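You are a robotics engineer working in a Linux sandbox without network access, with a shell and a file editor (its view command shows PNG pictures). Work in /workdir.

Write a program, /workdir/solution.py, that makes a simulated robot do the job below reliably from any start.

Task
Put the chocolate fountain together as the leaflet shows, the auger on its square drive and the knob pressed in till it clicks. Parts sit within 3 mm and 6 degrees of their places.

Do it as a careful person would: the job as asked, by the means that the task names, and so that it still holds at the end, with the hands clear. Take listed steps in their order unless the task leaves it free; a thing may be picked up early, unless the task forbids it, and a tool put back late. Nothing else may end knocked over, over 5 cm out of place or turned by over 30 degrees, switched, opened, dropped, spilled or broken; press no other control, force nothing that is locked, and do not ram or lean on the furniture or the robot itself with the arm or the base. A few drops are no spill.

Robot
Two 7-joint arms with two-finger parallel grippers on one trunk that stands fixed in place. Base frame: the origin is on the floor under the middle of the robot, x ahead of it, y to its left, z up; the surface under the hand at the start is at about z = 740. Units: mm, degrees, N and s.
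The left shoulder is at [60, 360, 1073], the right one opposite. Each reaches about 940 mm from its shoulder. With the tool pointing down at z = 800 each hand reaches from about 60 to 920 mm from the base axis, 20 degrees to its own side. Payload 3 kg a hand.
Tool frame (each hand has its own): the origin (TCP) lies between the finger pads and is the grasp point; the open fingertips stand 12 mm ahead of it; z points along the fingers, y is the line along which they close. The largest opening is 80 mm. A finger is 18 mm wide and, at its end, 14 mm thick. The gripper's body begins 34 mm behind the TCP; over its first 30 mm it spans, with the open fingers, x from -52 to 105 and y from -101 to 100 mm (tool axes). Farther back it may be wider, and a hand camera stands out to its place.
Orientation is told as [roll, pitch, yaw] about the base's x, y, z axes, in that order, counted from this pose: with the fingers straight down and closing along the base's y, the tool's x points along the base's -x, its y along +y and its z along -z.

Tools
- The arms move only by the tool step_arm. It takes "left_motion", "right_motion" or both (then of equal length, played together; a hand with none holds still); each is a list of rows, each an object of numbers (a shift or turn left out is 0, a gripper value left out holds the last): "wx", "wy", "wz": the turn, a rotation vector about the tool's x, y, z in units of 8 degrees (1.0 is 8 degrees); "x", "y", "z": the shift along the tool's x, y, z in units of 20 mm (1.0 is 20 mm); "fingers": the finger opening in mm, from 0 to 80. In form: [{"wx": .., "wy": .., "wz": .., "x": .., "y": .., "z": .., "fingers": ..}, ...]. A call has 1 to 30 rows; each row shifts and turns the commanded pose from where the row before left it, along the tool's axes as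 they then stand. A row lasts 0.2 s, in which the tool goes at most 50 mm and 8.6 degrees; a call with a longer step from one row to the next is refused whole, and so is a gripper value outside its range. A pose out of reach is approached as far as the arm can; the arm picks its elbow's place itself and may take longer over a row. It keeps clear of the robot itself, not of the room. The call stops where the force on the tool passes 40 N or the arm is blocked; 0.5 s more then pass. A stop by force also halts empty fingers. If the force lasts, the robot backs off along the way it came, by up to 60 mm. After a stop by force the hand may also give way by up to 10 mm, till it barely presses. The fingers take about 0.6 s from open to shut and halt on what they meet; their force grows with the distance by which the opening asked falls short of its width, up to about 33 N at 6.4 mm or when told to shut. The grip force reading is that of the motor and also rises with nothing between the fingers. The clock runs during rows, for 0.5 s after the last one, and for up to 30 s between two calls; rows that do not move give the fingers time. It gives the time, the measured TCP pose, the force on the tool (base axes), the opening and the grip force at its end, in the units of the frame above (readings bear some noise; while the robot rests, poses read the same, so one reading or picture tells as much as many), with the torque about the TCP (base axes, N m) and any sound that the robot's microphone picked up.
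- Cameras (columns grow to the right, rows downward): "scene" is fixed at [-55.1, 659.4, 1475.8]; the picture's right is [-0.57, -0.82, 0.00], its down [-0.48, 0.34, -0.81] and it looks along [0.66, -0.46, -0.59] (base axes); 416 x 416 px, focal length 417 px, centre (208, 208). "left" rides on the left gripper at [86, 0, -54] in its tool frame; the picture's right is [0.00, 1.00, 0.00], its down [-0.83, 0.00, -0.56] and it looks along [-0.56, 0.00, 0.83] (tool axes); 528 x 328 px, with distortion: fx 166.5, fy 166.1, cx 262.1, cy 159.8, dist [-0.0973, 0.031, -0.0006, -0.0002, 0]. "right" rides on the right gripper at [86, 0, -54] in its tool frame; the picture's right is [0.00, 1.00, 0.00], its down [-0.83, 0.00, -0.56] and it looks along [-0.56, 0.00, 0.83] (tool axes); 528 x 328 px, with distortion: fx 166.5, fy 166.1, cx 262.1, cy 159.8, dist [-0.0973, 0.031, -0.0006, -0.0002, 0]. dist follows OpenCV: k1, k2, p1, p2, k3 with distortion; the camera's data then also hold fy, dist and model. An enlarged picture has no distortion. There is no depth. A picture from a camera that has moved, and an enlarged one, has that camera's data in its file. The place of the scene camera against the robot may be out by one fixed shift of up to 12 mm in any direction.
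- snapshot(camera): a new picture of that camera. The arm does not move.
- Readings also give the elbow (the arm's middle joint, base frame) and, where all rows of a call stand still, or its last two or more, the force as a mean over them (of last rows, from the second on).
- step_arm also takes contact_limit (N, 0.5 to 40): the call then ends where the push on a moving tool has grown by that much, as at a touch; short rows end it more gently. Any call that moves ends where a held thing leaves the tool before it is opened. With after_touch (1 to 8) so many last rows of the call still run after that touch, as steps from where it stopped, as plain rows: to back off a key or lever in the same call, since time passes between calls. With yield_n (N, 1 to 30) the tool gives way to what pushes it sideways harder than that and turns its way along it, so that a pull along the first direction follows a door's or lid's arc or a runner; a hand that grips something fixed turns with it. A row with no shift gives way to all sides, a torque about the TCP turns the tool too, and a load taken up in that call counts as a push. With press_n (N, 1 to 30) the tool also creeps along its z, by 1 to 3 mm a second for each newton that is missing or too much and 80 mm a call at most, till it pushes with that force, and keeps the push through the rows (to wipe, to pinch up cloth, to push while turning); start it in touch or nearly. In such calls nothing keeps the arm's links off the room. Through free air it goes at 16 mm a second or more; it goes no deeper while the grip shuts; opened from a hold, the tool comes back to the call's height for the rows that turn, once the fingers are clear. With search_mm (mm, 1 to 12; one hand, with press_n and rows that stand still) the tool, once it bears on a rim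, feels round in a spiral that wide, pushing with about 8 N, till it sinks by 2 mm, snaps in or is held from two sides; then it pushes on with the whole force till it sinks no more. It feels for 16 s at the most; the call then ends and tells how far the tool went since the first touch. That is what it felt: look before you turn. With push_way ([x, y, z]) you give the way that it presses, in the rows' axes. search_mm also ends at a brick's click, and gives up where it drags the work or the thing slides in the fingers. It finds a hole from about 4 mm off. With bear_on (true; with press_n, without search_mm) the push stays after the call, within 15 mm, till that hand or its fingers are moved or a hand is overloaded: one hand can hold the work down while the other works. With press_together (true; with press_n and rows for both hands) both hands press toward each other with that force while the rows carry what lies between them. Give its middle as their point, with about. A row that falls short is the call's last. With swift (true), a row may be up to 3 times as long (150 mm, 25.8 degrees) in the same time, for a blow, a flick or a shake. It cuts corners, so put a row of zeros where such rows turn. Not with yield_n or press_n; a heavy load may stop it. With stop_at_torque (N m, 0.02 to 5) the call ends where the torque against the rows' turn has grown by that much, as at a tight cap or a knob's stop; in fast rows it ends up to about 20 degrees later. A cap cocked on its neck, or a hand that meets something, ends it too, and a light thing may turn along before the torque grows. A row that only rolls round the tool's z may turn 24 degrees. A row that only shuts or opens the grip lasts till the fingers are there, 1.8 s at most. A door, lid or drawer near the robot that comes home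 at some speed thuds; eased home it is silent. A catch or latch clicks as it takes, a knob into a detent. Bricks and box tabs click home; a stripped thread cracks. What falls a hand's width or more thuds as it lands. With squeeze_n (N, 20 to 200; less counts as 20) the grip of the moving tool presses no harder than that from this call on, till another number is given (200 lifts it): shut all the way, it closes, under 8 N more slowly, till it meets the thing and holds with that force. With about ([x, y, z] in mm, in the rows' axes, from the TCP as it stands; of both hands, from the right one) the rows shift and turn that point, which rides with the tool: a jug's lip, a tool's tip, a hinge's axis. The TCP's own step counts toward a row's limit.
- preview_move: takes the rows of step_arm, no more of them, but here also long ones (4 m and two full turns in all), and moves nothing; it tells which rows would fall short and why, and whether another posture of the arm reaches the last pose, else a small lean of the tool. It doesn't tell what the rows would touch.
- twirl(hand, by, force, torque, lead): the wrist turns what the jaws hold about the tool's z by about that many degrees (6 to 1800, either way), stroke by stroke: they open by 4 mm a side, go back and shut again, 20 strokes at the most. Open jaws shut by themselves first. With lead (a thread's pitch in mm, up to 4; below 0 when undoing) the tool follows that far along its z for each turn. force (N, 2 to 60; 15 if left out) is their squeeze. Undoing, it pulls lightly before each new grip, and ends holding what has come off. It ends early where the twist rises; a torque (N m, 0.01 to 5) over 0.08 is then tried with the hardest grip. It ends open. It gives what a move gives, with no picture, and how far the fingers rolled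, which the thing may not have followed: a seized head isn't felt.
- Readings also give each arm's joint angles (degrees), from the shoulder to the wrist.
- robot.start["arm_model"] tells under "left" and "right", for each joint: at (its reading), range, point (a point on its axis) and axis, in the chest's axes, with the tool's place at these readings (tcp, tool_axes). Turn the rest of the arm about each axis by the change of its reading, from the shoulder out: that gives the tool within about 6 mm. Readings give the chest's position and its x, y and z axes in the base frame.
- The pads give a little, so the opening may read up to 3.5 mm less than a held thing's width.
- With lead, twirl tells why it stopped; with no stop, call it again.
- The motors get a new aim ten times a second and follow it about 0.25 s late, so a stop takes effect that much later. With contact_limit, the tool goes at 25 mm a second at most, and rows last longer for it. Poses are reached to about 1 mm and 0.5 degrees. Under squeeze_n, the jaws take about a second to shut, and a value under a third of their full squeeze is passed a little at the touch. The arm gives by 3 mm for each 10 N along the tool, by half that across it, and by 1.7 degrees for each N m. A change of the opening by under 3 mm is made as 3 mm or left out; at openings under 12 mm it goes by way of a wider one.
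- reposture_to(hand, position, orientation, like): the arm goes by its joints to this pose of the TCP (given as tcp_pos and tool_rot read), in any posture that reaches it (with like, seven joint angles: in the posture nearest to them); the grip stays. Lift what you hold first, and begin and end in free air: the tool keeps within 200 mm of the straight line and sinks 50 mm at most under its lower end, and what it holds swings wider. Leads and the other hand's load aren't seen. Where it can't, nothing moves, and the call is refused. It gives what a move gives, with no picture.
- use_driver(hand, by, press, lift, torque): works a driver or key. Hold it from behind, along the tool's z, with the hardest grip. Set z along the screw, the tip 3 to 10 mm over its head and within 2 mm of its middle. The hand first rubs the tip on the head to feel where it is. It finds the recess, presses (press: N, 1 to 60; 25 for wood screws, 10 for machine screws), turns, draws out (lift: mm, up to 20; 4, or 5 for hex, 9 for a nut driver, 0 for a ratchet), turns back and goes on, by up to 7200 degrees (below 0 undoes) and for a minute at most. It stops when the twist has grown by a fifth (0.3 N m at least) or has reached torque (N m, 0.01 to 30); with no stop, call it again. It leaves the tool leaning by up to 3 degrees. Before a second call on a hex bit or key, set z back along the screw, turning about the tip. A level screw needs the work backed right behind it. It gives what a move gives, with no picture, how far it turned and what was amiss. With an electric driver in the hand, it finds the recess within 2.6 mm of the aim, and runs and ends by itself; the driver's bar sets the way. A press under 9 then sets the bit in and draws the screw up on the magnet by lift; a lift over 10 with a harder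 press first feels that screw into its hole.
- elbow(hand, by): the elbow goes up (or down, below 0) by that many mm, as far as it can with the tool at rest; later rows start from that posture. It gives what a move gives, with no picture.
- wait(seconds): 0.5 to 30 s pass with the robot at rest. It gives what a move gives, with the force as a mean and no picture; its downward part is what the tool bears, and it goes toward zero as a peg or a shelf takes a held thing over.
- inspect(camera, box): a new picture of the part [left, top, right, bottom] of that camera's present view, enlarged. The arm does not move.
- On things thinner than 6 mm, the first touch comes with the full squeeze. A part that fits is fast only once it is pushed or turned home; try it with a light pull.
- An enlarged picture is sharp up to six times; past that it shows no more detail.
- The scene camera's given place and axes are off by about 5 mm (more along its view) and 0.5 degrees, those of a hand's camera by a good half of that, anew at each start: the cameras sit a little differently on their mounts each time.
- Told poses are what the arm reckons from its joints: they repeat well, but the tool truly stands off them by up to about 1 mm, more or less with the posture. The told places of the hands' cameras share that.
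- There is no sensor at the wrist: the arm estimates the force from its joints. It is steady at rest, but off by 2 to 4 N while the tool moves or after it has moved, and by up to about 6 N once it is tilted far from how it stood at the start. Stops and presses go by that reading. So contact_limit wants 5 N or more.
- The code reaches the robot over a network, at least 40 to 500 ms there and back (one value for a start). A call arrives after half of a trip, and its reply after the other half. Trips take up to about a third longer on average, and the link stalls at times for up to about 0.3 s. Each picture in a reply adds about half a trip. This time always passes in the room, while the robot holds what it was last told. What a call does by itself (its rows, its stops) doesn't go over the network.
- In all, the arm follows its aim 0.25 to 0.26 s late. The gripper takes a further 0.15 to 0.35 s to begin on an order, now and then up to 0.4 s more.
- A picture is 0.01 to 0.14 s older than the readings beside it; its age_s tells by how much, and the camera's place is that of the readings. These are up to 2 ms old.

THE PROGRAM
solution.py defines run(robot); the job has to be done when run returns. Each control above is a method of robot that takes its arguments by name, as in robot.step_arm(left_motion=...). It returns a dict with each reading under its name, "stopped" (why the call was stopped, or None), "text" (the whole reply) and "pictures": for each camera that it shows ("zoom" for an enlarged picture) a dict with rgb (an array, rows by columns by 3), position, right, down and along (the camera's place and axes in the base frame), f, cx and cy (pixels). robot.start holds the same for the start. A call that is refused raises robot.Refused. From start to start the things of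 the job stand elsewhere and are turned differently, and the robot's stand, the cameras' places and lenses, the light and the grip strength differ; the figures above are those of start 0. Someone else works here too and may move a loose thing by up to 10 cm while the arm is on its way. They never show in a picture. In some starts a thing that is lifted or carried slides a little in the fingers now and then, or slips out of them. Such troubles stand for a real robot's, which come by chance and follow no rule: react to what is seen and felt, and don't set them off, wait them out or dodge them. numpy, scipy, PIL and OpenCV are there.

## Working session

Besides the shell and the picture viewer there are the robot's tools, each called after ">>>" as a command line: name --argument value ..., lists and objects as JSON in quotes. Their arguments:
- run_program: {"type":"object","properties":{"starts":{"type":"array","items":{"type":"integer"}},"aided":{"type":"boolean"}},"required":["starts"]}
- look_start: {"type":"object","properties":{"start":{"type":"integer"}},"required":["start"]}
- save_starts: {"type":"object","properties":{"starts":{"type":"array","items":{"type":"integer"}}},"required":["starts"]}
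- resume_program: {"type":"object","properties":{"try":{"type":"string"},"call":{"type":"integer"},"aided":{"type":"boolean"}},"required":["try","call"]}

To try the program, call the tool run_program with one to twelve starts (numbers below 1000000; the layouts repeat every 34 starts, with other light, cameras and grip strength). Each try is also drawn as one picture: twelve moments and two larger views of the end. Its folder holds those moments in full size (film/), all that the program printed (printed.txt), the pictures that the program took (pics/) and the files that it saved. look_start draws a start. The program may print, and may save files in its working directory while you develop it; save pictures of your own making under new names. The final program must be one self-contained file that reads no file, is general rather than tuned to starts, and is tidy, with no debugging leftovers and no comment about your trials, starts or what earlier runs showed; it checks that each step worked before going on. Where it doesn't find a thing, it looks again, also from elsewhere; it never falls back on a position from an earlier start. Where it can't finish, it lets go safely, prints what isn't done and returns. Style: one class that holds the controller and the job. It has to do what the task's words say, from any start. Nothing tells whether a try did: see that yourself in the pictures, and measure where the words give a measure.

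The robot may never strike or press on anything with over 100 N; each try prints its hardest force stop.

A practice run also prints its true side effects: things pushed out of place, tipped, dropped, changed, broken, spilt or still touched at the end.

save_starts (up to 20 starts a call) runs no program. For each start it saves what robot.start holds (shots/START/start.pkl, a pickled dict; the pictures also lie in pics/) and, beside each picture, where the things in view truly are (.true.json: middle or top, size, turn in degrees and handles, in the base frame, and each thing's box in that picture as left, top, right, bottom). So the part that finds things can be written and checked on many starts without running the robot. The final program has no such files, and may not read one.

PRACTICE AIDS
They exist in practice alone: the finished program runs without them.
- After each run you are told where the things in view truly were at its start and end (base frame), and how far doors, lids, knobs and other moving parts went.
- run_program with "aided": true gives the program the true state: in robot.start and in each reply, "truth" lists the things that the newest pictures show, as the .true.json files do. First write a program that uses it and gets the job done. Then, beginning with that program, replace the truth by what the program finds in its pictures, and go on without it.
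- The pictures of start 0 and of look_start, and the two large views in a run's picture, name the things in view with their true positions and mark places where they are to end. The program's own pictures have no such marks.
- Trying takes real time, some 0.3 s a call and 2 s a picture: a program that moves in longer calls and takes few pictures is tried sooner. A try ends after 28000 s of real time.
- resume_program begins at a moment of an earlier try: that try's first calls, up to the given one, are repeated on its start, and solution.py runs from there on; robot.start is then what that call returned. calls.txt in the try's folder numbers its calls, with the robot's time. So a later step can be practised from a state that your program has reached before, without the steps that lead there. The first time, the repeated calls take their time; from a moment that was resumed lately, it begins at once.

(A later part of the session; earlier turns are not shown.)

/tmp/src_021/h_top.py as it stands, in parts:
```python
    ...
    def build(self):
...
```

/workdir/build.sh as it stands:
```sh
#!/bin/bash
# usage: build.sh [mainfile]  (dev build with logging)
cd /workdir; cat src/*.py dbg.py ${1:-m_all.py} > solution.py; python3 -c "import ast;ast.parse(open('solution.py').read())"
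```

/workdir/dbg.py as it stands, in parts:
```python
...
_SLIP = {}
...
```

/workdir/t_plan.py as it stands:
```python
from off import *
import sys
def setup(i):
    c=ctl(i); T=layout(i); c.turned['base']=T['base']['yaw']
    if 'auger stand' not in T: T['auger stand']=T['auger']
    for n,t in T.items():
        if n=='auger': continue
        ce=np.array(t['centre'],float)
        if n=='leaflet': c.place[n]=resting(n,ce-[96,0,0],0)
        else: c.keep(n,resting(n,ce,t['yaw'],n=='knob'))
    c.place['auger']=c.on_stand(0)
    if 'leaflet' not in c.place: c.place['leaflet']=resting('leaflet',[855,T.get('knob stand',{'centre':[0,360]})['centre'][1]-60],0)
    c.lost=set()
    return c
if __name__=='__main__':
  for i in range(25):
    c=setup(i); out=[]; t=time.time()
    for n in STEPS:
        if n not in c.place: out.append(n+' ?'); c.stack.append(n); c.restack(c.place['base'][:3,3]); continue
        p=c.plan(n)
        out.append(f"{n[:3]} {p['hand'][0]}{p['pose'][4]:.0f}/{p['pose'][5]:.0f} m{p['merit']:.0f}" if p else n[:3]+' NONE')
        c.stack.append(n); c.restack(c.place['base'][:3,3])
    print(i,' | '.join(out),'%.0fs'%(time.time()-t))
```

```bash
cd /workdir && cat src/e_look.py src/f_plan.py
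```

```text
    # ---- finding things ----

    def lens_at(self, hand, pose):
        """What the hand's camera would be at this pose."""
        tool = tool_frame(pose)
        return dict(self.lens[hand], frame=tool @ self.mount[hand] @ self.trim[hand], hand=hand, tool=tool,
                    opening=self.opening(hand))

    def measure(self, hand, name, frames, reach, freedom, **search):
        """Fit a thing near any of the frames in a new enlarged picture; gives its frame, or None."""
        lens = self.lens_at(hand, self.pose(hand))
        points = np.vstack([self.edges(name, frame, lens)[0] for frame in frames[::1 + len(frames) // 5]])
        view = self.close_view(hand, points, reach + 3) if len(points) > 15 else None
        if view is None:
            return None
        frame, quality = self.seek(name, view, frames, reach, freedom, **search)
        if quality < SHAPES[name].get("enough", 0.5):
            return None
        self.proof[name] = dict(view, quality=quality)
        return frame

    def sight(self, hand, name, guess, reach):
        """Fit a thing that rests near the frame guess; gives its frame, or None."""
        if lies(guess):
            rolls = range(0, 360, 45) if "flight" in SHAPES[name] else [0]
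            frames = [spun(tipped(name, guess, turn), roll) for turn in LYING[name]["turns"] for roll in rolls]
        elif name in self.fallen and name in self.lost and name not in LYING:
            frames = [tipped(name, guess, 0, *tilt) for tilt in itertools.product((-24, -12, 0, 12, 24), repeat=2)]
        else:
            frames = [spun(guess, turn) for turn in SHAPES[name].get("turns", [0])]
        frame = self.measure(hand, name, frames, reach, self.freedom(hand, name, guess))
        return frame if frame is not None and self.genuine(hand, name, frame) else None

    def locate(self, hand, name, reach):
        """Measure a thing again, and keep its place; gives whether it is there."""
        frame = self.sight(hand, name, self.place[name], reach)
        if frame is not None:
            self.keep(name, frame)
        return frame is not None

    def freedom(self, hand, name, frame):
        """How far a resting thing may be off along and about its own axes."""
        askew = name in self.fallen and name not in self.stack and name != "knob"
        depth = 5 if askew or hand not in self.calibrated else 0.2 if name == "knob" else 1.2
        tilt = 8 if askew else 0.01
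        if lies(frame):
            return [depth, 4, 4, 10, tilt, 20 if name == "auger" else 0.01]
        return [4, 4, depth, tilt, tilt, 10 if SHAPES[name].get("square") else 0.01]

    def genuine(self, hand, name, frame):
        """Whether a fit is the thing itself: the knob must be dark, a tier of no other size."""
        view = self.proof[name]
        if name == "knob":
            return self.darkness(name, frame, view) > (0.65 if self.astray(name) else 0.35)
        if name in TIERS and self.astray(name):
            freedom = self.freedom(hand, name, frame)
            return name == max(TIERS, key=lambda tier: self.seek(tier, view, [frame], 12, freedom)[1])
        return True

    def pile(self, name):
        """A loose part, after the stand that it is on, if any."""
        on_stand = name == "auger" and name in self.place and name not in self.stack and not lies(self.place[name])
        return ["auger stand", name] if on_stand else [name]

    def keep(self, name, frame):
        """Note where a thing rests, and what stands on it or under it."""
        self.lost -= set(self.stack) if name in self.stack else {name}
        if name in self.stack:
            self.restack(frame[:3, 3] - self.level(name) * UP)
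        elif name == "auger" and not lies(frame):
            self.place[name] = self.on_stand(yaw_of(frame))
        else:
            flat = settled(name, frame)
            askew = np.linalg.norm((frame - flat)[:3, 2]) > 0.08 or frame[2, 3] > flat[2, 3] + 5
            self.place[name] = frame if askew and name in self.fallen else flat
            if name in self.pile("auger")[:-1]:
                self.place["auger"] = self.on_stand(yaw_of(self.place["auger"]))

    def on_stand(self, yaw):
        """The auger's frame on its stand, turned as near to yaw as the square peg allows."""
        stand = shifted(self.place["auger stand"], STAND * UP)
        return spun(stand, 90 * round((yaw - yaw_of(stand)) / 90))

    def astray(self, name):
        """Whether the thing, or what it stands on, has to be found again."""
        return bool(self.lost & set(self.stack if name in self.stack else self.pile(name)))

    def restack(self, foot):
        """Note the fountain, as far as it is built, as standing on this point."""
        for name in self.stack:
            self.place[name] = frame_at(foot + self.level(name) * UP, self.turned.get(name, 0))

    def level(self, name):
        return STEPS[name]["seat"] if name in STEPS and name in self.stack else 0

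    def vacant(self, name, frame):
        """Whether the thing could be at this frame without being inside another."""
        point, share = middle_of(name, frame), 0.3 if name in self.fallen else 0.7
        for other, at in self.place.items():
            if other == "leaflet":
                gap = self.distance(other, at, point[None])[0]
            else:
                apart = np.linalg.norm((middle_of(other, at) - point)[:2])
                gap = apart - share * (radius_of(name) + radius_of(other))
            if gap < 0 and other != name and not self.astray(other):
                return False
        return True

    def guesses(self, name, view):
        """Where a wide picture suggests the thing, standing or lying, each with the reach of a search."""
        if name == "auger":
            yield self.on_stand(0), 5
        sides = (False, True) if name == "knob" or name in LYING and self.calibrated else (False,)
        for level, lying in itertools.product(LEVELS if name in self.fallen else [self.level(name)], sides):
            frames = [frame for frame in self.sweep(name, view, level, lying)
                      if abs(frame[1, 3] - view["frame"][1, 3]) < 290 and self.vacant(name, frame)]
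            for frame in frames[:4 if lying and not level else 2]:
                yield frame, 35 if lying and "length" in LYING[name] else 16

    def spot(self, hand, names):
        """Look for the things in a wide picture, and confirm each in an enlarged one."""
        view = self.wide_view(hand)
        if not self.calibrated:
            self.spot_leaflet(view)
        for name in names:
            best, quality = None, 0
            for guess in self.guesses(name, view):
                frame = self.sight(hand, name, *guess)
                if frame is not None and self.proof[name]["quality"] > quality:
                    best, quality = frame, self.proof[name]["quality"]
                if quality > 0.7 * (name in self.fallen):
                    break
            if quality:
                self.keep(name, best)

    def spot_leaflet(self, view):
        """Keep the best match so far of the leaflet's foot and sides, within the arms' reach."""
        tiles = [frame_at([x, view["frame"][1, 3] + y, TABLE]) for x in range(740, 1000, 105)
                 for y in range(-210, 211, 105)]
        frame, quality = self.seek("leaflet", view, tiles, 55, [9, 9, 5, 0.01, 0.01, 3])
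        if quality > self.leaflet_match:
            self.place["leaflet"] = resting("leaflet", frame[:3, 3], heading(frame[:3, 0]))
            self.leaflet_match = quality

    def survey(self, names, needed):
        """Look from one station after another till the needed things among the names are found."""
        stations = [(640, 140, 1050, 12), (640, 400, 1050, 12), (730, 270, 1090, 0), (520, 270, 1050, 12),
                    (730, 40, 1090, 0), (700, 500, 1090, 0), (480, 20, 1050, 20)]
        for number, (x, y, z, pitch) in enumerate(stations):
            for hand in sorted(set(SIDE) - set(self.held), key=lambda h: -abs(self.pose(h)[1])):
                missing = [name for name in names if name in self.lost]
                if not set(missing) & set(needed) and (self.calibrated or number > (1 if self.leaflet_match > 0.75 else 3)):
                    return
                goal = np.array([x, y * SIDE[hand], z, 0, pitch, 0], float)
                goal[:2] += (0, 40, -40)[len(self.troubles) % 3]
                if self.route(hand, goal) is None:
                    self.park(OTHER[hand])
                if self.route(hand, goal) is not None:
                    self.travel(hand, goal)
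                    self.spot(hand, missing)
        missing = [name for name in needed if name in self.lost]
        if missing:
            raise RuntimeError("can't find the " + ", ".join(missing))

    def find_again(self):
        """Look for the things that aren't where they were: first from above the hand, then from the stations."""
        names = [name for name in (*SOUGHT, "auger") if name in self.lost and name in self.place]
        if not names:
            return
        hand = self.active()
        self.retreat(hand)
        if hand in self.held:
            self.park(hand)
        else:
            self.spot(hand, names)
        self.survey(names, names)

    def misgiving(self, poses):
        """How often trouble has come at about each of the poses."""
        return (np.abs(np.atleast_2d(poses)[:, None] - self.troubles) < [30, 30, 110, 10, 10, 25]).all(2).sum(1)

    def vantage(self, hand, point, back, yaw):
        """A roomy pose that has the point about back mm ahead of the fingers, turned near yaw."""
        poses, costs = [], []
        for turn, pitch, more in itertools.product(range(-180, 180, 15), (0, -15, 15, -30, 30), (0, 35, 80)):
            tool = frame_at(point, yaw + turn, pitch) @ DOWN @ frame_at(-(back + more) * UP)
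            poses.append(self.pose_for(hand, tool))
            costs.append(abs(poses[-1][5] - yaw) + 1.5 * abs(pitch) + 0.8 * more)
        gaps = self.room(hand, poses, self.opening(hand), self.load(hand))
        if gaps.max() < 10:
            raise RuntimeError(f"the {hand} arm has no room to look")
        costs = costs + 8 * np.maximum(25 - gaps, 0) + 1000 * (gaps < 10) + 30 * self.misgiving(poses)
        return poses[int(np.argmin(costs))]

    def calibrate(self, hand):
        """Find how the camera sits on the hand, from views of the base's ring from several sides."""
        self.park(OTHER[hand])
        sights, spread = [], np.array([4, 4, 6, 0.35, 0.35, 0.35])

        def misses(x):
            trim = frame_at(x[:3], *x[3:6])
            seen = np.array([carry(told @ trim, point) for told, point in sights])
            return np.r_[((seen - [*x[6:], TABLE + 58]) / [0.3, 0.3, 0.4]).ravel(), x[:6] / spread]

        for back, turn in ((190, 70), (55, 70), (55, -10), (190, -60), (55, -100), (90, -170)):
            ring = carry(self.place["base"], 58 * UP)
            self.travel(hand, self.vantage(hand, ring, back, self.azimuth(hand, ring) + turn * SIDE[hand]))
            lens = self.lens_at(hand, self.pose(hand))["frame"]
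            depths = [0] if sights else [-8, -4, 0, 4, 8]
            frames = [shifted(self.place["base"], depth * unit(ring - lens[:3, 3])) for depth in depths]
            frame = self.measure(hand, "base", frames, 12, [6, 6, 6, 0.01, 0.01, 0.01])
            if frame is None:
                continue
            view = self.proof["base"]
            sights.append((view["told"], local(view["frame"], carry(frame, 58 * UP))))
            fit = least_squares(misses, np.r_[np.zeros(6), ring[:2]], loss="soft_l1", f_scale=2.0)
            self.trim[hand] = frame_at(fit.x[:3], *fit.x[3:6])
            self.restack(np.r_[fit.x[6:], TABLE])
        if len(sights) < 4 or np.abs(fit.fun).max() > 8:
            self.lost.add("base")
            raise RuntimeError(f"the {hand} camera's views of the base disagree")
        self.calibrated.add(hand)
        self.find_drive(hand)
        for name, view in list(self.proof.items()):
            if view["hand"] == hand and name not in self.stack and name in self.place:
                view["frame"] = view["told"] @ self.trim[hand]
                guess = self.place[name]
                frame, quality = self.seek(name, view, [guess], 10, self.freedom(hand, name, guess))
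                if quality > SHAPES[name].get("enough", 0.5):
                    self.keep(name, frame)

    def find_drive(self, hand):
        """Measure how the square drive is turned; gives whether it could be made out."""
        frames = [frame_at(self.place["base"][:3, 3], yaw) for yaw in SHAPES["drive"]["turns"]]
        frame = self.measure(hand, "drive", frames, 2, [1, 1, 0.3, 0.01, 0.01, 5])
        if frame is not None:
            self.turned["base"] = yaw_of(frame)
            self.keep("base", frame)
        return frame is not None
    # ---- planning a grip ----

    def grips(self, name, pitch, final):
        """Tool frames that take the thing at this pitch, each with the thing's width and a cost.

        Only a final grip has to serve for putting the thing on.
        """
        frame, step = self.place[name], STEPS[name]
        depth = 6 * np.cos(np.radians(pitch)) + 9 * abs(np.sin(np.radians(pitch)))
        if not lies(frame):
            tools = [(frame @ frame_at((step["tip"] + depth) * UP, yaw - yaw_of(frame))
                      @ frame_at([short * np.sign(pitch), 0, 0], 0, pitch) @ GRIP, short)
                     for yaw in range(-180, 180, 15) for short in ([0] if final else [0, 7])]
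            return [(tool, step["width"], short + 60 * abs(tool[2, 1])) for tool, short in tools]
        grips, shape, places = [], SHAPES[name], LYING[name]["shifts"][0]
        radius, height = np.array(shape.get("hull", shape["profile"])).T
        choices = [(LYING[name]["hold"], 0, 0)] if final else itertools.product(*LYING[name]["shifts"])
        for along, skew, roll in choices:
            sin, cos = np.sin(np.radians(skew)), abs(np.cos(np.radians(skew)))
            near = height > along - 17 if "length" in LYING[name] and name != "auger" else height >= 0
            sides = np.r_[(along - height) * sin - radius * cos, (along - height) * sin + radius * cos][np.r_[near, near]]
            width, centre = np.ptp(sides), carry(frame, along * UP)
            over = max(2 + depth + (width / 2 + 19) * abs(np.sin(np.radians(roll))), centre[2] - TABLE)
            level = frame_at([*centre[:2], TABLE + over], heading(frame[:3, 2]) + skew)
            tool = level @ frame_at([0, sides.min() + width / 2, 0], 0, pitch, roll) @ GRIP
            cost = 0.3 * abs(wrap(skew, 90)) + 3 * abs(sin) + 0.4 * abs(roll) + 0.3 * abs(along - np.mean(places))
            grips.append((tool, round(width), 0 if final else cost))
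        return grips

    def best_pick(self, hand, name, pitch, final=True):
        """The roomiest way for this hand to take the thing at this pitch, or None."""
        picks = []
        for (tool, width, cost), spare in itertools.product(self.grips(name, pitch, final), STEPS[name].get("spares", [18])):
            pose, opening = self.pose_for(hand, tool), min(width + spare, OPEN)
            gap = self.room(hand, pose, opening, skip=[name], floor=20)[0]
            if gap > 2:
                above = [moved(pose, height * UP) for height in (12, 25, 45, LOOK)]
                gap = min(gap, self.room(hand, above, opening, skip=[name], floor=20).min(), self.room(hand, above[-1])[0] + 1)
            if gap > 2:
                merit = min(gap, 22) + 0.3 * spare - 0.25 * abs(pitch) - cost - self.strain(hand, pose)
                picks.append(dict(name=name, hand=hand, pose=pose, width=width, merit=merit, opening=opening,
                                  grip=np.linalg.inv(tool) @ self.place[name]))
        return max(picks, key=lambda pick: pick["merit"], default=None)

    def strain(self, hand, pose):
        """A cost for joints near their limits, a twisted wrist and a pose like those that met with trouble."""
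        cramp, twist = max(30 - self.posture(hand, pose)[2][0], 0), abs(pose[5] - self.azimuth(hand, pose))
        return 0.35 * cramp + 0.03 * twist + 6 * self.misgiving(pose)[0]

    def best_put(self, hand, name, grip, width):
        """The best pose that holds the part on its seat, with the height over its seat where it is let go."""
        step, best = STEPS[name], None
        heights = np.r_[0:12:2, 12:step["entry"] - step["seat"] + HOVER + 8:4.0]
        yaws = self.turned["base"] + np.arange(0, 360, 90) if name == "auger" else range(0, 360, 15)
        for yaw in yaws:
            pose = self.pose_for(hand, self.seat(name, yaw) @ np.linalg.inv(grip))
            gaps = self.room(hand, np.array([moved(pose, height * UP) for height in heights]), width + RELEASE)
            gaps = np.minimum.accumulate(gaps[::-1])[::-1]
            low = int(np.argmax(gaps > 1.5))
            if gaps[low] > 1.5 and heights[low] <= step.get("slides", 0):
                around = self.room(hand, moved(pose, heights[low] * UP), OPEN, skip=self.stack)[0]
                merit = min(around, 25) - self.strain(hand, moved(pose, heights[-1] * UP))
                if best is None or merit > best["merit"]:
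                    best = dict(pose=pose, slide=heights[low], merit=merit)
        return best

    def seat(self, name, yaw):
        return frame_at(self.place["base"][:3, 3] + STEPS[name]["seat"] * UP, yaw)

    def plan(self, name, puts=None):
        """The best grip that serves both to take the part and to put it on, or None."""
        plans, puts = [], {} if puts is None else puts
        pitches = RIGHTING if lies(self.place[name]) else STEPS[name].get("pitches", PITCHES)
        for hand, pitch in itertools.product(SIDE, pitches):
            pick = puts.get((hand, pitch), True) and self.best_pick(hand, name, pitch)
            if pick and (hand, pitch) not in puts:
                puts[hand, pitch] = self.best_put(hand, name, pick["grip"], pick["width"])
            if pick and puts[hand, pitch]:
                plans.append(dict(pick, merit=pick["merit"] + puts[hand, pitch]["merit"]))
        return max(plans, key=lambda plan: plan["merit"], default=None)

    def plan_shift(self, name):
        """The best grip by which to shift the part on the table, or None."""
        picks = [self.best_pick(hand, name, pitch, final=False) for hand in SIDE for pitch in PITCHES]
        return max(filter(None, picks), key=lambda pick: pick["merit"], default=None)

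    def free_spot(self, hand):
        """A pose that sets the load down where it can then be taken for the fountain."""
        name, grip = self.load(hand)
        rest = self.held[hand]["rest"]
        if name == "auger" and not lies(rest):
            poses = [self.pose_for(hand, self.on_stand(yaw) @ np.linalg.inv(grip)) for yaw in range(0, 360, 90)]
            return poses[int(np.argmax(self.room(hand, poses)))]
        centred = shifted(rest, -middle_of(name, rest) * [1, 1, 0])
        spots = np.array([(x, y, TABLE + 10) for x in range(360, 760, 40) for y in range(-440, 441, 40)], float)
        clear = np.min([self.distance(other, frame, spots, "hull", radius_of(name))
                        for other, frame in self.place.items()], axis=0)
        worth = np.minimum(clear, 120) - np.linalg.norm(spots - self.pose(hand)[:3], axis=1) / 8
        best, puts = (-np.inf, None), {}
        for number in [k for k in np.argsort(-worth) if clear[k] > 35][:60]:
            plan = None
            for yaw in range(0, 360, 30):
                frame = frame_at(spots[number] * [1, 1, 0], yaw) @ centred
                pose = self.pose_for(hand, frame @ np.linalg.inv(grip))
                if self.room(hand, [pose, moved(pose, LOOK * UP)], floor=20).min() < 10:
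                    continue
                if lies(rest) or plan is None:
                    self.place[name] = frame
                    plan = self.plan(name, puts) or dict(merit=-100)
                    del self.place[name]
                best = max(best, (plan["merit"] - self.strain(hand, pose), pose), key=lambda choice: choice[0])
            if best[0] > 30:
                break
        if best[1] is None:
            raise RuntimeError(f"no place to set the {name} down")
        return best[1]
```

```bash
cd /workdir && cat src/g_job.py src/h_top.py; cat dbg.py m_all.py m_emu.py
```

```text
    # ---- taking a part ----

    def approach(self, name, planner):
        """Bring a hand over the part and measure it from there; gives the plan, or None if there is none."""
        for _ in range(4):
            plan = planner(name)
            if plan is None:
                return None
            self.park(OTHER[plan["hand"]])
            self.travel(plan["hand"], moved(plan["pose"], LOOK * UP))
            if self.follow(plan, self.pile(name)[0], 10):
                return plan
        raise RuntimeError(f"can't get a steady view of the {name}")

    def follow(self, plan, thing, reach):
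        """Measure the part or its stand, and carry the plan along with it; gives whether it changed but little."""
        name, hand, before = plan["name"], plan["hand"], self.place[plan["name"]]
        if not self.locate(hand, thing, reach):
            self.lost.update(self.pile(name))
            raise RuntimeError(f"the {thing} isn't where it was")
        turn = wrap(yaw_of(self.place[name]) - yaw_of(before), 360 if lies(before) else 90)
        old, new = middle_of(name, before), middle_of(name, self.place[name])
        plan["pose"] = self.pose_for(hand, frame_at(new, turn) @ frame_at(-old) @ tool_frame(plan["pose"]))
        return np.linalg.norm(new - old) < 5 and abs(turn) < 12

    def pick(self, plan):
        name, hand = plan["name"], plan["hand"]
        self.fingers(hand, plan["opening"])
        self.settle(hand, moved(plan["pose"], 30 * UP), 1.0)
        if not self.follow(plan, name, 4):
            raise RuntimeError(f"the {name} has moved")
        pose = plan["pose"]
        touched = self.glide(hand, pose, 4.0, contact_limit=8)
        if self.pose(hand)[2] > pose[2] + 3:
            self.rise(hand, 30)
            raise RuntimeError(f"the fingers met something on their way to the {name}")
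        if not touched:
            self.settle(hand, np.r_[pose[:2], self.pose(hand)[2], pose[3:]], 1.0)
        self.fingers(hand, 0)
        if not STEPS[name]["width"] - 5 < self.opening(hand) < plan["width"] + 3:
            self.fingers(hand, plan["opening"])
            self.rise(hand, 30)
            raise RuntimeError(f"the fingers missed the {name}")
        rest = self.place.pop(name)
        grip = np.linalg.inv(self.tool(hand)) @ rest
        grip = shifted(grip, [0, -middle_of(name, grip)[1], 0])
        self.held[hand] = dict(name=name, grip=grip, rest=rest, width=self.opening(hand), failures=0)
        self.move(hand, moved(self.pose(hand), 40 * UP), 8.0)
        if lies(rest) and "length" in LYING[name]:
            self.retreat(hand)

    def regard(self, hand):
        """Measure how the part lies in the fingers, in which it may have swung."""
        name, grip = self.load(hand)
        tool = self.tool(hand)
        for widest in (12, 60):
            frames = [tool @ frame_at([0, 0, 6], 0, swing) @ frame_at([0, 0, -6]) @ grip
                      for swing in range(-widest, widest + 1, 3)]
            frame = self.measure(hand, name, frames, 6, [2, 0.3, 2, 0.7, 4, 0.01], axes=tool[:3, :3].T[::2],
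                                 pivot=tool, stiffness=0.15 / widest)
            if frame is not None:
                self.held[hand]["grip"] = np.linalg.inv(tool) @ frame
                return
        raise RuntimeError(f"can't make out the {name} in the fingers")

    def set_down(self, hand):
        """Put the load on a free spot of the table, or the auger back on its stand."""
        self.park(OTHER[hand])
        pose = self.free_spot(hand)
        self.travel(hand, moved(pose, 50 * UP))
        self.settle(hand, moved(pose, 26 * UP), 0.6 if self.held[hand]["name"] == "auger" else 2.0)
        self.let_down(hand)

    def let_down(self, hand):
        """Lower the load till it bears on something, and let it go."""
        self.glide(hand, moved(self.pose(hand), (TABLE - 8 - self.lowest(hand)) * UP), 3.0, contact_limit=6)
        self.let_go(hand)

    def shift(self, name):
        """Take a part to a better place on the table."""
        plan = self.approach(name, self.plan_shift)
        if plan is None:
            raise RuntimeError(f"no room to take the {name}")
        self.pick(plan)
        self.set_down(plan["hand"])

    def fetch(self, name):
        """Take a part by a grip that serves to put it on, by way of a better place if need be."""
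        if name == "basin":
            apart = np.linalg.norm((self.place["column"] - self.place["base"])[:2, 3])
            if apart < radius_of("basin") + radius_of("column") + 8:
                self.shift("column")
        plan = self.approach(name, self.plan)
        if plan is None:
            self.shift(name)
            plan = self.approach(name, self.plan)
        if plan is None:
            raise RuntimeError(f"no grip brings the {name} onto the fountain")
        self.pick(plan)

    # ---- putting it on ----

    def peek(self, hand, name, hover):
        """Measure where the fountain stands by one of its parts, from where the load doesn't hide it."""
        frame = self.place["base" if name == "drive" else name]
        shifts = [(0, 0, up) for up in (0, 25)] + [
            (reach * np.cos(turn), reach * np.sin(turn), up) for reach in (35, 70, 110, 160) for up in (0, 25)
            for turn in np.radians(hover[5] + np.arange(0, 360, 45))]
        poses = np.array([moved(hover, shift) for shift in shifts])
        gaps = self.room(hand, poses, self.opening(hand), self.load(hand))
        seen = np.array([len(self.edges(name, frame, self.lens_at(hand, pose))[0]) if gap > 12 else 0
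                         for pose, gap in zip(poses, gaps)])
        way = np.linalg.norm(shifts, axis=1) + 0.7 * np.linalg.norm((poses - self.pose(hand))[:, :2], axis=1)
        merit = seen / max(seen.max(), 1) - way / 330 - 0.2 * self.misgiving(poses)
        self.travel(hand, poses[int(np.argmax(merit - 9 * (seen < 30)))])
        if not self.locate(hand, "basin" if name == "drive" else name, 7):
            self.lost.add("basin" if "basin" in self.stack else "base")
            raise RuntimeError("the fountain isn't where it was")
        if name == "drive" and not self.find_drive(hand):
            raise RuntimeError("can't make out the drive")

    def seated_pose(self, hand, near):
        """The pose that holds the load upright on its seat, turned as little as can be from the pose near."""
        name, grip = self.load(hand)
        yaw = heading((tool_frame(near) @ grip)[:3, 0])
        if name == "auger":
            yaw += wrap(self.turned["base"] - yaw, 90)
        return self.pose_for(hand, self.seat(name, yaw) @ np.linalg.inv(grip))

    def height(self, hand):
        """How far the load's foot is over its seat."""
        name, grip = self.load(hand)
        return (self.tool(hand) @ grip - self.seat(name, 0))[2, 3]

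    def put(self, hand):
        held = self.held[hand]
        name, step = held["name"], STEPS[held["name"]]
        rise = step["entry"] - step["seat"]
        self.park(OTHER[hand])
        self.regard(hand)
        put = self.best_put(hand, name, held["grip"], held["width"])
        if put is None:
            raise RuntimeError(f"the {name} can't be put on as it is held")
        self.peek(hand, step["onto"], moved(put["pose"], (rise + HOVER) * UP))
        self.travel(hand, moved(self.seated_pose(hand, put["pose"]), (rise + HOVER) * UP))
        self.regard(hand)
        grip = held["grip"]
        for twist in step.get("twists", [0]):
            held["grip"] = spun(grip, twist)
            self.settle(hand, moved(self.seated_pose(hand, put["pose"]), (rise + 6) * UP), 0.5, grip[:3, 3])
            self.clicked = False
            if self.lower(hand, put["slide"]):
                break
            self.rise(hand, rise + 6 - self.height(hand))
        else:
            self.rise(hand, HOVER)
            raise RuntimeError(f"the {name} doesn't go down to its seat")
        self.let_go(hand)

    def lower(self, hand, slide):
        """Lower the load till it bears on its seat, or is slide mm over it; gives whether it got there.

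        Where it catches, the hand feels for the way in.
        """
        for feel in (False, True):
            if feel:
                way = [float(v) for v in -self.tool(hand)[2, :3]]
                self.command(hand, [{}, {}], press_n=8, search_mm=4, push_way=way)
            if self.height(hand) > slide + 3:
                goal = moved(self.pose(hand), ((slide or -7) - self.height(hand)) * UP)
                if not (self.glide(hand, goal, 3.0, contact_limit=7) or slide):
                    return False
            if self.height(hand) < slide + 3:
                return True
        return False

    def check(self, hand, name):
        """Make sure, from several sides if need be, that the part sits home; else it counts as lost."""
        top = carry(self.place[name], height_of(name) * UP)
        for turn in (None, -50, 50, -110):
            if turn:
                self.travel(hand, self.vantage(hand, top, 70, self.azimuth(hand, top) + turn * SIDE[hand]))
                self.locate(hand, "basin", 7)
            frame = self.measure(hand, name, [self.place[name]], 4, [2, 2, 2, 2, 2, 0.01])
            if frame is not None and np.linalg.norm((frame - self.place[name])[:3, 3]) < 3.5 and lean(frame) < 4:
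                return
        self.stack.remove(name)
        self.fallen.add(name)
        self.lost.add(name)
        raise RuntimeError(f"the {name} isn't seen to sit home")

    def press_knob(self, hand):
        """Press on the knob with shut fingers, harder step by step, till it clicks."""
        top = carry(self.place["knob"], height_of("knob") * UP)
        self.travel(hand, self.vantage(hand, top, 55, self.pose(hand)[5]))
        frame = self.measure(hand, "knob", [self.place["knob"]], 4, [2, 2, 2, 2, 2, 0.01])
        if frame is None or lean(frame) > 8:
            raise RuntimeError("the knob doesn't stand in the crown")
        top = carry(frame, height_of("knob") * UP)
        self.fingers(hand, 0)
        pose = self.pose(hand)
        touch = frame_at(top, pose[5], pose[4]) @ DOWN @ frame_at([8 * np.sign(pose[4].round(-1)), 0, -12])
        touch = self.pose_for(hand, touch)
        self.settle(hand, moved(touch, 8 * UP), 0.7)
        most = self.reading[hand + "_ft_force"][2] + 33
        self.glide(hand, moved(touch, -4 * UP), 1.5, contact_limit=5)
        while not self.clicked and self.reading[hand + "_ft_force"][2] < most and self.pose(hand)[2] > touch[2] - 6:
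            if self.glide(hand, moved(self.pose(hand), -1.5 * UP)):
                break
        self.rise(hand, 50)
        self.fingers(hand, OPEN)
        if not self.clicked:
            raise RuntimeError("the knob didn't click")

    # ---- the job ----

    def active(self):
        """The hand that holds something, or else the one that is at work."""
        return max(SIDE, key=lambda hand: (hand in self.held, np.abs(self.pose(hand) - PARK[hand]).max()))

    def prepare(self):
        """Find everything, and calibrate both cameras on the base."""
        self.find_again()
        self.survey(SOUGHT, [name for name in SOUGHT if name != "tub"])
        self.place["auger"] = self.on_stand(0)
        for hand in sorted(set(SIDE) - self.calibrated, reverse=True):
            self.calibrate(hand)

    def fit(self, name):
        """One step of the leaflet, taken up from wherever an earlier attempt left it."""
        self.find_again()
        for hand, held in list(self.held.items()):
            held["failures"] += 1
            if held["failures"] > 2 or held["name"] != name:
                self.set_down(hand)
        if name not in self.stack:
            if not self.held:
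                self.fetch(name)
            self.put(self.active())
        if name == "knob" and not self.clicked:
            self.press_knob(self.active())
        self.check(self.active(), name)

    def withdraw(self, hand):
        """Set down what the hand still holds, right below it if need be, and take the hand out of the way."""
        if hand in self.held:
            self.attempt(self.set_down, hand, times=1)
        if hand in self.held:
            self.let_down(hand)
        self.park(hand)

    def attempt(self, step, *arguments, times):
        """Run a step till it works; gives whether it did."""
        for _ in range(times):
            try:
                step(*arguments)
                return True
            except (RuntimeError, self.robot.Refused) as trouble:
                print(f"Trouble: {trouble}")
                self.troubles = np.vstack([self.troubles, self.pose(self.active())])
        return False

    def build(self):
        left = list(STEPS)
        if self.attempt(self.prepare, times=4):
            while left and self.attempt(self.fit, left[0], times=10):
                left.pop(0)
        for hand in (self.active(), OTHER[self.active()]):
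            self.attempt(self.withdraw, hand, times=3)
        print("Not done: " + ", ".join(left) + " not in place." if left else "The fountain is put together.")


import pickle as _pk, time as _tm, json as _js, traceback as _tb
np.set_printoptions(suppress=True, linewidth=200, precision=1)
_TAKEN = set(); _LOG = []; _TRUTH = {}; _LINES = []
_NM = {'fountain base':'base','fountain basin':'basin','fountain column':'column','large fountain tier':'large tier','middle fountain tier':'middle tier','small fountain tier':'small tier','fountain crown':'crown','crown knob':'knob','chocolate drops tub':'tub'}
def _say(*a):
    _LINES.append(' '.join(str(x) for x in a))
    with open('log.txt', 'a') as f: f.write(_LINES[-1] + '\n')
_SLIP = {}
def _fake(s, kw):
    c = _SLIP.get('ctl'); h = 'left' if 'left_motion' in kw else 'right'
    if not c or h not in c.held or 'contact_limit' in kw: return False
    n, g = c.load(h); T = c.tool(h); rows = kw[h + '_motion']
    if n not in _SLIP: return False
    for i, r in enumerate(rows):
        D = frame_at([20 * r.get(a, 0) for a in 'xyz']); D[:3, :3] = Rotation.from_rotvec([8 * r.get('w' + a, 0) for a in 'xyz'], degrees=True).as_matrix(); T = T @ D
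        m = middle_of(n, T @ g); d = np.linalg.norm((m - c.place['base'][:3, 3])[:2]); up = m[2] - middle_of(n, c.held[h]['rest'])[2]
        kind, v = _SLIP[n]
        if (d < v if kind == 'near' else up > v):
            r['fingers'] = min(80.0, c.held[h]['width'] + 14); kw[h + '_motion'] = rows[:i + 3]; del _SLIP[n]
            _say(f'EMU {n} {kind} d{d:.0f} up{up:.0f}'); print(f'EMU {n} d{d:.0f} up{up:.0f}'); return True
    return False
class _Spy:
    def __init__(s, r): s.r = r; s.start = r.start; s.Refused = r.Refused; s.n = 0; s.see(r.start); s.clock = 0
    def see(s, rep):
        for t in rep.get('truth') or []:
            n = _NM.get(t['name'], t['name']); o = _TRUTH.get(n); _TRUTH[n] = t
            if o and n not in _TAKEN and np.linalg.norm(np.subtract(o['centre'], t['centre'])) > 3:
                _say('MOVED', n, o['centre'], '->', t['centre'], 'last seen at call', o.get('n'), 'now', s.n); print('MOVED', n, 'call', s.n)
            t['n'] = s.n
    def __getattr__(s, k):
        def call(**kw):
            s.n += 1; fake = k == 'step_arm' and _fake(s, kw)
            rep = getattr(s.r, k)(**kw)
            if fake: rep['stopped'] = 'emulated: the held thing left the tool'
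            s.see(rep); s.clock = rep.get('clock', s.clock)
            if k == 'step_arm':
                h = 'left' if 'left_motion' in kw else 'right'
                o = {a: b for a, b in kw.items() if 'motion' not in a}
                with open('replies.txt','a') as f: f.write(f'#{s.n} ' + str([x for x in rep if 'left' not in x and 'right' not in x]) + ' '.join(l for l in rep['text'].split('\n') if not l.startswith(('left_','right_','chest'))) [:600] + '\n')
                snd = [l for l in rep['text'].split('\n') if any(w in l.lower() for w in ('sound', 'click', 'thud', 'hear', 'felt', 'search', 'sank'))]
                _say(f"   #{s.n} t{s.clock:.0f} {h[0]} n{len(kw[h+'_motion'])}", np.array(rep[h+'_tcp_pos']), np.array(rep[h+'_tool_rot']), 'F', np.array(rep[h+'_ft_force']), 'w', rep[h+'_grip_width'], o or '', ('STOP ' + rep['stopped'][:18] + rep['stopped'][30:75]) if rep['stopped'] else '', *snd)
            return rep
        return call
def _wrap(name):
    f = getattr(Fountain, name)
    def g(self, *a, **k):
        _say('>>', name, *[x for x in a if isinstance(x, str)])
        try: return f(self, *a, **k)
        except RuntimeError as e:
            if not getattr(e, 'said', 0): _say('!!', name, e); e.said = 1
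            raise
    setattr(Fountain, name, g)
for _n in ('survey', 'calibrate', 'pick', 'put', 'set_down', 'press_knob', 'recover', 'check', 'park', 'fit'):
    if hasattr(Fountain, _n): _wrap(_n)
_seek = Fountain.seek
def _seek2(self, name, v, frames, reach, freedom, **k):
    t = _tm.process_time()
    F, q = _seek(self, name, v, frames, reach, freedom, **k)
    tr = _TRUTH.get(name); ex = ''
    m = middle_of(name, F) if name in SHAPES else F[:3, 3]
    if tr: ex = f"truth d{m - np.array(tr['centre'])} yaw {tr.get('yaw')} tilt {tr.get('tilt')}"
    _say(f"  #{self.robot.n} seek {name} {v['hand'][0]} q{q:.2f}", F[:3, 3], f"lean {lean(F):.1f} yaw {heading(-F[:3,2]) if lean(F)>45 else heading(F[:3,0]):.1f} d", F[:3, 3] - frames[len(frames)//2][:3, 3], ex, f"{_tm.process_time()-t:.1f}s")
    _LOG.append(dict(n=self.robot.n, name=name, view={a: b for a, b in v.items() if a not in ('rgb', 'tone', 'slope')}, frames=frames, reach=reach, freedom=freedom, k=k, F=F, q=q, place=dict(self.place), held={a: dict(b) for a, b in self.held.items()}, truth=tr))
    return F, q
Fountain.seek = _seek2
_lower = Fountain.lower
def _lower2(self, hand, slide):
    ok = _lower(self, hand, slide); _say('LOW', self.held[hand]['name'], 'slide %.0f height %.1f' % (slide, self.height(hand)), ok); return ok
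Fountain.lower = _lower2
_pick = Fountain.pick
def _pick2(self, p):
    _say('PLAN', p['name'], p['hand'], p['pose'], 'merit %.0f gap %.0f' % (p['merit'], self.room(p['hand'], p['pose'], p['opening'], skip=[p['name']], floor=20)[0]), p['width'])
    _TAKEN.add(p['name']); return _pick(self, p)
Fountain.pick = _pick2
def _dump(c):
    _pk.dump(dict(log=_LOG, state={k: v for k, v in c.__dict__.items() if k in ('trim', 'place', 'stack', 'calibrated', 'turned', 'held', 'lost')}, truth=_TRUTH), open('log.pkl', 'wb'))
def run(robot):
    c = Fountain(_Spy(robot))
    try: _main(c)
    except Exception:
        _say(_tb.format_exc()); print(_tb.format_exc()[-130:])
    finally: _dump(c)
    print('clock', round(c.robot.clock), 'calls', c.robot.n, 'cpu', round(_tm.process_time()), 'stack', len(c.stack), 'click', c.clicked)
def _main(c):
    c.build()
def _main(c):
    rng = np.random.default_rng(int(abs(sum(c.robot.start['left_tcp_pos'])) * 1000))
    _SLIP['ctl'] = c
    for n in rng.choice(list(STEPS), 4, replace=False):
        _SLIP[str(n)] = ('near', rng.uniform(20, 200)) if rng.random() < 0.5 else ('up', rng.uniform(30, 200) * (0.45 if n in ('basin', 'auger') else 1))
    c.build()
```

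```bash
cd /workdir && cat mock.py; cat sm.sh lg.sh mkres.py; nproc
```

```text
# logic-only mock of robot + world (perfect vision), for offline flow tests
from t_plan import *
import traceback
class Refused(Exception): pass
class Mock:
    Refused=Refused
    def __init__(s,i,seed=None,verbose=False):
        s.w=setup(i); s.w.lost=set(); s.W=s.w.place; s.rng=np.random.default_rng(seed); s.verbose=verbose
        if 'knob stand' not in s.W: s.W['knob stand']=resting('knob stand',middle_of('knob',s.W['knob'])+[-10,110,0],0)
        for n,p in (('column',[800,-330]),('middle tier',[860,-200]),('small tier',[640,-460]),('crown',[640,480]),('large tier',[470,-250])):
            if n not in s.W: s.W[n]=resting(n,p,0)
        s.start=s.w.robot.start; s.r=dict(s.start); s.held={}; s.n=0; s.worst=(99,''); s.click=False; s.rows=0
        s.move_at=s.rng.choice(list(STEPS)+['base']) if seed is not None else None
        s.slip=s.rng.choice(list(STEPS)) if seed is not None else None
        s.events=[]; s.trigger=s.rng.uniform(120,260)
        if seed is not None and seed>=100: s.slip=['auger','column'][seed%2]
    def tool(s,h): return tool_frame(np.r_[s.r[h+'_tcp_pos'],s.r[h+'_tool_rot']])
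    def on_axis(s,F): return np.linalg.norm((F-s.W['base'])[:2,3])<6
    def over(s,n,F):
        if s.on_axis(F) and lean(F)<10: return F[2,3]-TABLE-STEPS[n]['seat']
        if n=='auger' and lean(F)<10 and np.linalg.norm((F-s.W['auger stand'])[:2,3])<4: return F[2,3]-TABLE-22
        return Fountain.skin(n,F)[:,2].min()-TABLE
    def release(s,h,slip=False):
        n,g=s.held.pop(h); F=s.tool(h)@g
        if slip and n in LYING:
            for _ in range(500):
                G=spun(resting(n,middle_of(n,F)+np.r_[s.rng.uniform(-90,90,2),0],s.rng.uniform(0,360),True),s.rng.uniform(0,360)); P=Fountain.skin(n,G)
                if all(s.w.distance(o,f,P,'hull').min()>3 for o,f in s.W.items()): break
            s.W[n]=G
        elif s.on_axis(F): s.W[n]=frame_at([*s.W['base'][:2,3],TABLE+STEPS[n]['seat']],heading(F[:3,0])); s.w.stack.append(n)
        else: s.w.keep(n,F)
    def disturb(s,h):
        n=s.move_at
        if n is None or n not in s.W or n in s.w.stack[1:] or not s.c.calibrated>=set(SIDE): return
        n=s.w.pile(n)[0]
        if np.linalg.norm(s.tool(h)[:3,3]-s.W[n][:3,3])<s.trigger:
            for _ in range(200):
                d=np.r_[s.rng.uniform(-70,70,2),0]; P=Fountain.skin(n,shifted(s.W[n],d)); mine=s.w.stack if n=='base' else s.w.pile('auger') if n in s.w.pile('auger') else [n]
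                if np.linalg.norm(d)>40 and all(s.w.distance(o,f,P,'hull').min()>5 for o,f in s.W.items() if o not in mine):
                    for o in mine:
                        if o in s.W: s.W[o]=shifted(s.W[o],d)
                    s.events.append(f'moved {n}'); break
            s.move_at=None
    def step_arm(s,contact_limit=None,**k):
        h='left' if 'left_motion' in k else 'right'; rows=k[h+'_motion']; s.n+=1; s.rows+=len(rows); assert 0<len(rows)<=30
        stopped=None; text=''; s.r=dict(s.r); poses=[]
        for row in rows:
            d=np.array([row.get(a,0) for a in 'xyz'])*20; w=np.array([row.get('w'+a,0) for a in 'xyz'])*8
            assert np.linalg.norm(d)<=50 and np.linalg.norm(w)<=8.6,(d,w)
            D=np.eye(4); D[:3,3]=d; D[:3,:3]=Rotation.from_rotvec(w,degrees=True).as_matrix(); T=s.tool(h)@D
            if h in s.held:
                n,g=s.held[h]; F=T@g; low=-s.over(n,F)
                if low>0.01 and contact_limit: T=shifted(T,low*UP); stopped='touch'
                if n==s.slip and -low>30 and not s.on_axis(F): s.slip=None; s.release(h,True); s.events.append('slip '+n); s.r[h+'_grip_width']=3; stopped='the held thing left the tool'
            elif 'knob' in s.w.stack and s.r[h+'_grip_width']<5 and s.on_axis(T@frame_at([0,0,12])) is not None and T[2,3]<1008 and not s.click: s.click=True; text='heard: snap'
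            s.r[h+'_tcp_pos']=T[:3,3]; s.r[h+'_tool_rot']=Rotation.from_matrix((T@DOWN)[:3,:3]).as_euler('xyz',degrees=True)
            p=np.r_[T[:3,3],s.r[h+'_tool_rot']]; p[5]=s.c.yaw[h]+wrap(p[5]-s.c.yaw[h]); poses.append(p)
            if 'fingers' in row:
                f=row['fingers']; assert 0<=f<=80
                if h in s.held and f>s.r[h+'_grip_width']: s.release(h)
                elif f==0:
                    for n in STEPS:
                        if n in s.W and n not in s.w.stack:
                            q=local(T,Fountain.skin(n,s.W[n])); q=q[(abs(q[:,0])<12)&(abs(q[:,2]-3)<12)&(abs(q[:,1])<s.r[h+'_grip_width']/2)]
                            if len(q)>1: s.held[h]=(n,np.linalg.inv(T)@s.W.pop(n)); f=STEPS[n]['width']-1; break
                s.r[h+'_grip_width']=f
            if stopped: break
        if not contact_limit and len(rows)>4:
            o=OTHER[h]; g=s.w.room(h,poses,s.r[h+'_grip_width'],s.held.get(h),floor=10,far=s.c.pose(o)); 
            if g.min()<s.worst[0] and np.ptp(np.array(poses)[:,:2],axis=0).max()>20: s.worst=(round(float(g.min()),1),s.n)
        s.disturb(h)
        s.r.update(stopped=stopped,text=text)
        if s.verbose: print(s.n,h[0],len(rows),poses[-1].round(),round(s.r[h+'_grip_width']),stopped or '')
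        return s.r
class Sim(Fountain):
    def true(s,name):
        m=s.robot
        if name=='drive': return m.W['base']
        for h,(n,g) in m.held.items():
            if n==name: return m.tool(h)@g
        return m.W.get(name)
    def wide_view(s,hand): return s.lens_at(hand,s.pose(hand))
    def spot_leaflet(s,view): s.place['leaflet']=s.robot.W['leaflet']; s.leaflet_match=1
    def sweep(s,name,view,level,lying):
        F=s.true(name)
        if F is None or lies(F)!=lying or abs(F[2,3]-TABLE-level)>35: return []
        return [shifted(resting(name,middle_of(name,F),yaw_of(F) if lying else 0,lying),level*UP)]
    def genuine(s,*a): return True
    def darkness(s,*a): return 1
    def close_view(s,hand,points,margin): return dict(s.wide_view(hand),told=s.wide_view(hand)['frame'])
    def seek(s,name,view,frames,reach,freedom,**k):
        F=s.true(name)
        if F is None or lies(F)!=lies(frames[0]) and not k.get('stiffness') or min(np.linalg.norm(middle_of(name,F)-middle_of(name,f)) for f in frames)>1.5*reach+3: return frames[0],0
        old=s.place,s.lost; s.place,s.lost=dict(s.robot.W),set(); n=len(s.edges(name,F,view)[0]); s.place,s.lost=old
        if name not in('auger','knob','drive','auger stand','knob stand') and not lies(F):
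            F=F@frame_at([0,0,0],heading((np.linalg.inv(F)@frames[0])[:3,0]))
        return F,min(1,n/40)
def go(a,verbose=False):
    import io,contextlib
    i,seed=a; m=Mock(i,seed,verbose); c=Sim(m); m.c=c; t=time.time(); o=io.StringIO()
    with contextlib.redirect_stdout(sys.stdout if verbose else o):
        try: c.build()
        except Exception: print(traceback.format_exc()[-400:])
    out=[l.replace('Trouble: ','') for l in o.getvalue().splitlines() if 'put together' not in l]
    return f"{i}/{seed} {'OK ' if len(m.w.stack)==9 and m.click else 'FAIL'} calls {m.n} rows {m.rows} gap {m.worst} {time.time()-t:.0f}s {m.events or ''} {'; '.join(dict.fromkeys(out))[:420]}"
if __name__=='__main__':
    from multiprocessing import Pool
    if sys.argv[1]=='v': print(go((int(sys.argv[2]),int(sys.argv[3]) if len(sys.argv)>3 else None),True))
    else:
        for r in Pool(2).imap(go,eval(sys.argv[1])): print(r,flush=True)
#!/bin/bash
# sm.sh NNN : short summary of each try of a run
for d in /workdir/runs/$1_start*; do echo "== $(basename $d) $(tail -1 $d/printed.txt)"; grep -E '^(!!|MOVED|PLAN)|search_mm|heard|Error' $d/log.txt | sed -E 's/^PLAN ([a-z]{3})[a-z ]*(left|right) \[ *([-0-9.]+) +([-0-9.]+) +[-0-9.]+ +([-0-9.]+) +([-0-9.]+) +([-0-9.]+) *\] merit ([-0-9]+) gap ([-0-9]+).*/\1:\2 p\6 g\9;/; s/left/L/; s/right/R/' | cut -c1-150 | awk '/;$/{printf "%s ",$0; next}{print ""; print $0}' | grep -v '^$'; done
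#!/bin/bash
# lg.sh run [from-pattern] : log from pattern on
awk -v p="${2:-PLAN}" '$0~p{f=1} f' /workdir/runs/$1/log.txt | grep -vE '^(  File|    [a-z~ ^]|Traceback|>> park)' | cut -c1-200
# mkres.py rundir mainfile : build with the state that this run ended in
import sys,pickle,numpy as np,subprocess,glob
S=pickle.load(open(sys.argv[1]+'/log.pkl','rb'))['state']
P=pickle.load(open('/workdir/shots/%s/start.pkl'%sys.argv[1].split('start')[-1],'rb'))
def pl(x):
    if isinstance(x,dict): return {k:pl(v) for k,v in x.items()}
    if isinstance(x,np.ndarray): return x.tolist()
    if isinstance(x,(list,set,tuple)): return [pl(v) for v in x]
    if isinstance(x,np.generic): return x.item()
    return x
for p in P['pictures'].values(): p['rgb']=None
P={k:v for k,v in P.items() if k not in('text','truth')}
open('/tmp/m_res.py','w').write('STATE=%r\nSTART=%r\n'%(pl(S),pl(P))+'''
_init=Fountain.__init__
def _init2(self,robot):
    now=robot.start
    for p in START['pictures'].values(): p['rgb']=np.zeros((328,528,3),np.uint8)
    robot.start=START; _init(self,robot); self.reading=now
    for h in SIDE: self.yaw[h]=self.pose_for(h,self.tool(h))[5]
Fountain.__init__=_init2
'''+open(sys.argv[2]).read())
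subprocess.run(['/workdir/build.sh','/tmp/m_res.py'])
2
```

```bash
cd /workdir && ./build.sh && time OMP_NUM_THREADS=1 timeout 560 python3 mock.py "[(0,None),(1,1),(2,2),(3,3),(4,100),(5,101),(6,6),(7,7)]"
```

```text
0/None OK  calls 160 rows 1128 gap (13.7, 29) 33s  
1/1 OK  calls 177 rows 1298 gap (22.0, 44) 34s ['moved middle tier', 'slip middle tier'] the middle tier isn't where it was; the middle tier slipped out of the fingers
2/2 OK  calls 175 rows 1276 gap (9.4, 69) 38s ['moved knob', 'slip column'] the column slipped out of the fingers; the knob isn't where it was
3/3 OK  calls 163 rows 1161 gap (19.8, 131) 31s ['slip basin', 'moved knob'] the basin slipped out of the fingers; the knob isn't where it was
4/100 OK  calls 190 rows 1390 gap (22.0, 103) 37s ['slip auger', 'moved crown'] the auger slipped out of the fingers; the crown isn't where it was
5/101 OK  calls 196 rows 1388 gap (19.3, 77) 43s ['moved column', 'slip column'] the fingers missed the column; the column isn't where it was; the column slipped out of the fingers
6/6 OK  calls 175 rows 1255 gap (14.7, 84) 32s ['moved middle tier', 'slip middle tier'] the middle tier isn't where it was; the middle tier slipped out of the fingers
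7/7 FAIL calls 104 rows 827 gap (12.8, 29) 21s ['moved base'] the fountain isn't where it was; no room to take the small tier; Not done: small tier, crown, knob not in place.
real	2m15.517s
user	4m26.271s
sys	0m0.564s
```

```bash
cd /workdir && cat > m_emu2.py <<'EOF'
def _main(c):
    rng = np.random.default_rng(int(abs(sum(c.robot.start['left_tcp_pos'])) * 1000))
    _SLIP['ctl'] = c
    _SLIP['basin'] = ('near', rng.uniform(100, 165))
    c.build()
EOF
./build.sh m_emu2.py
```

```text
(no output)
```

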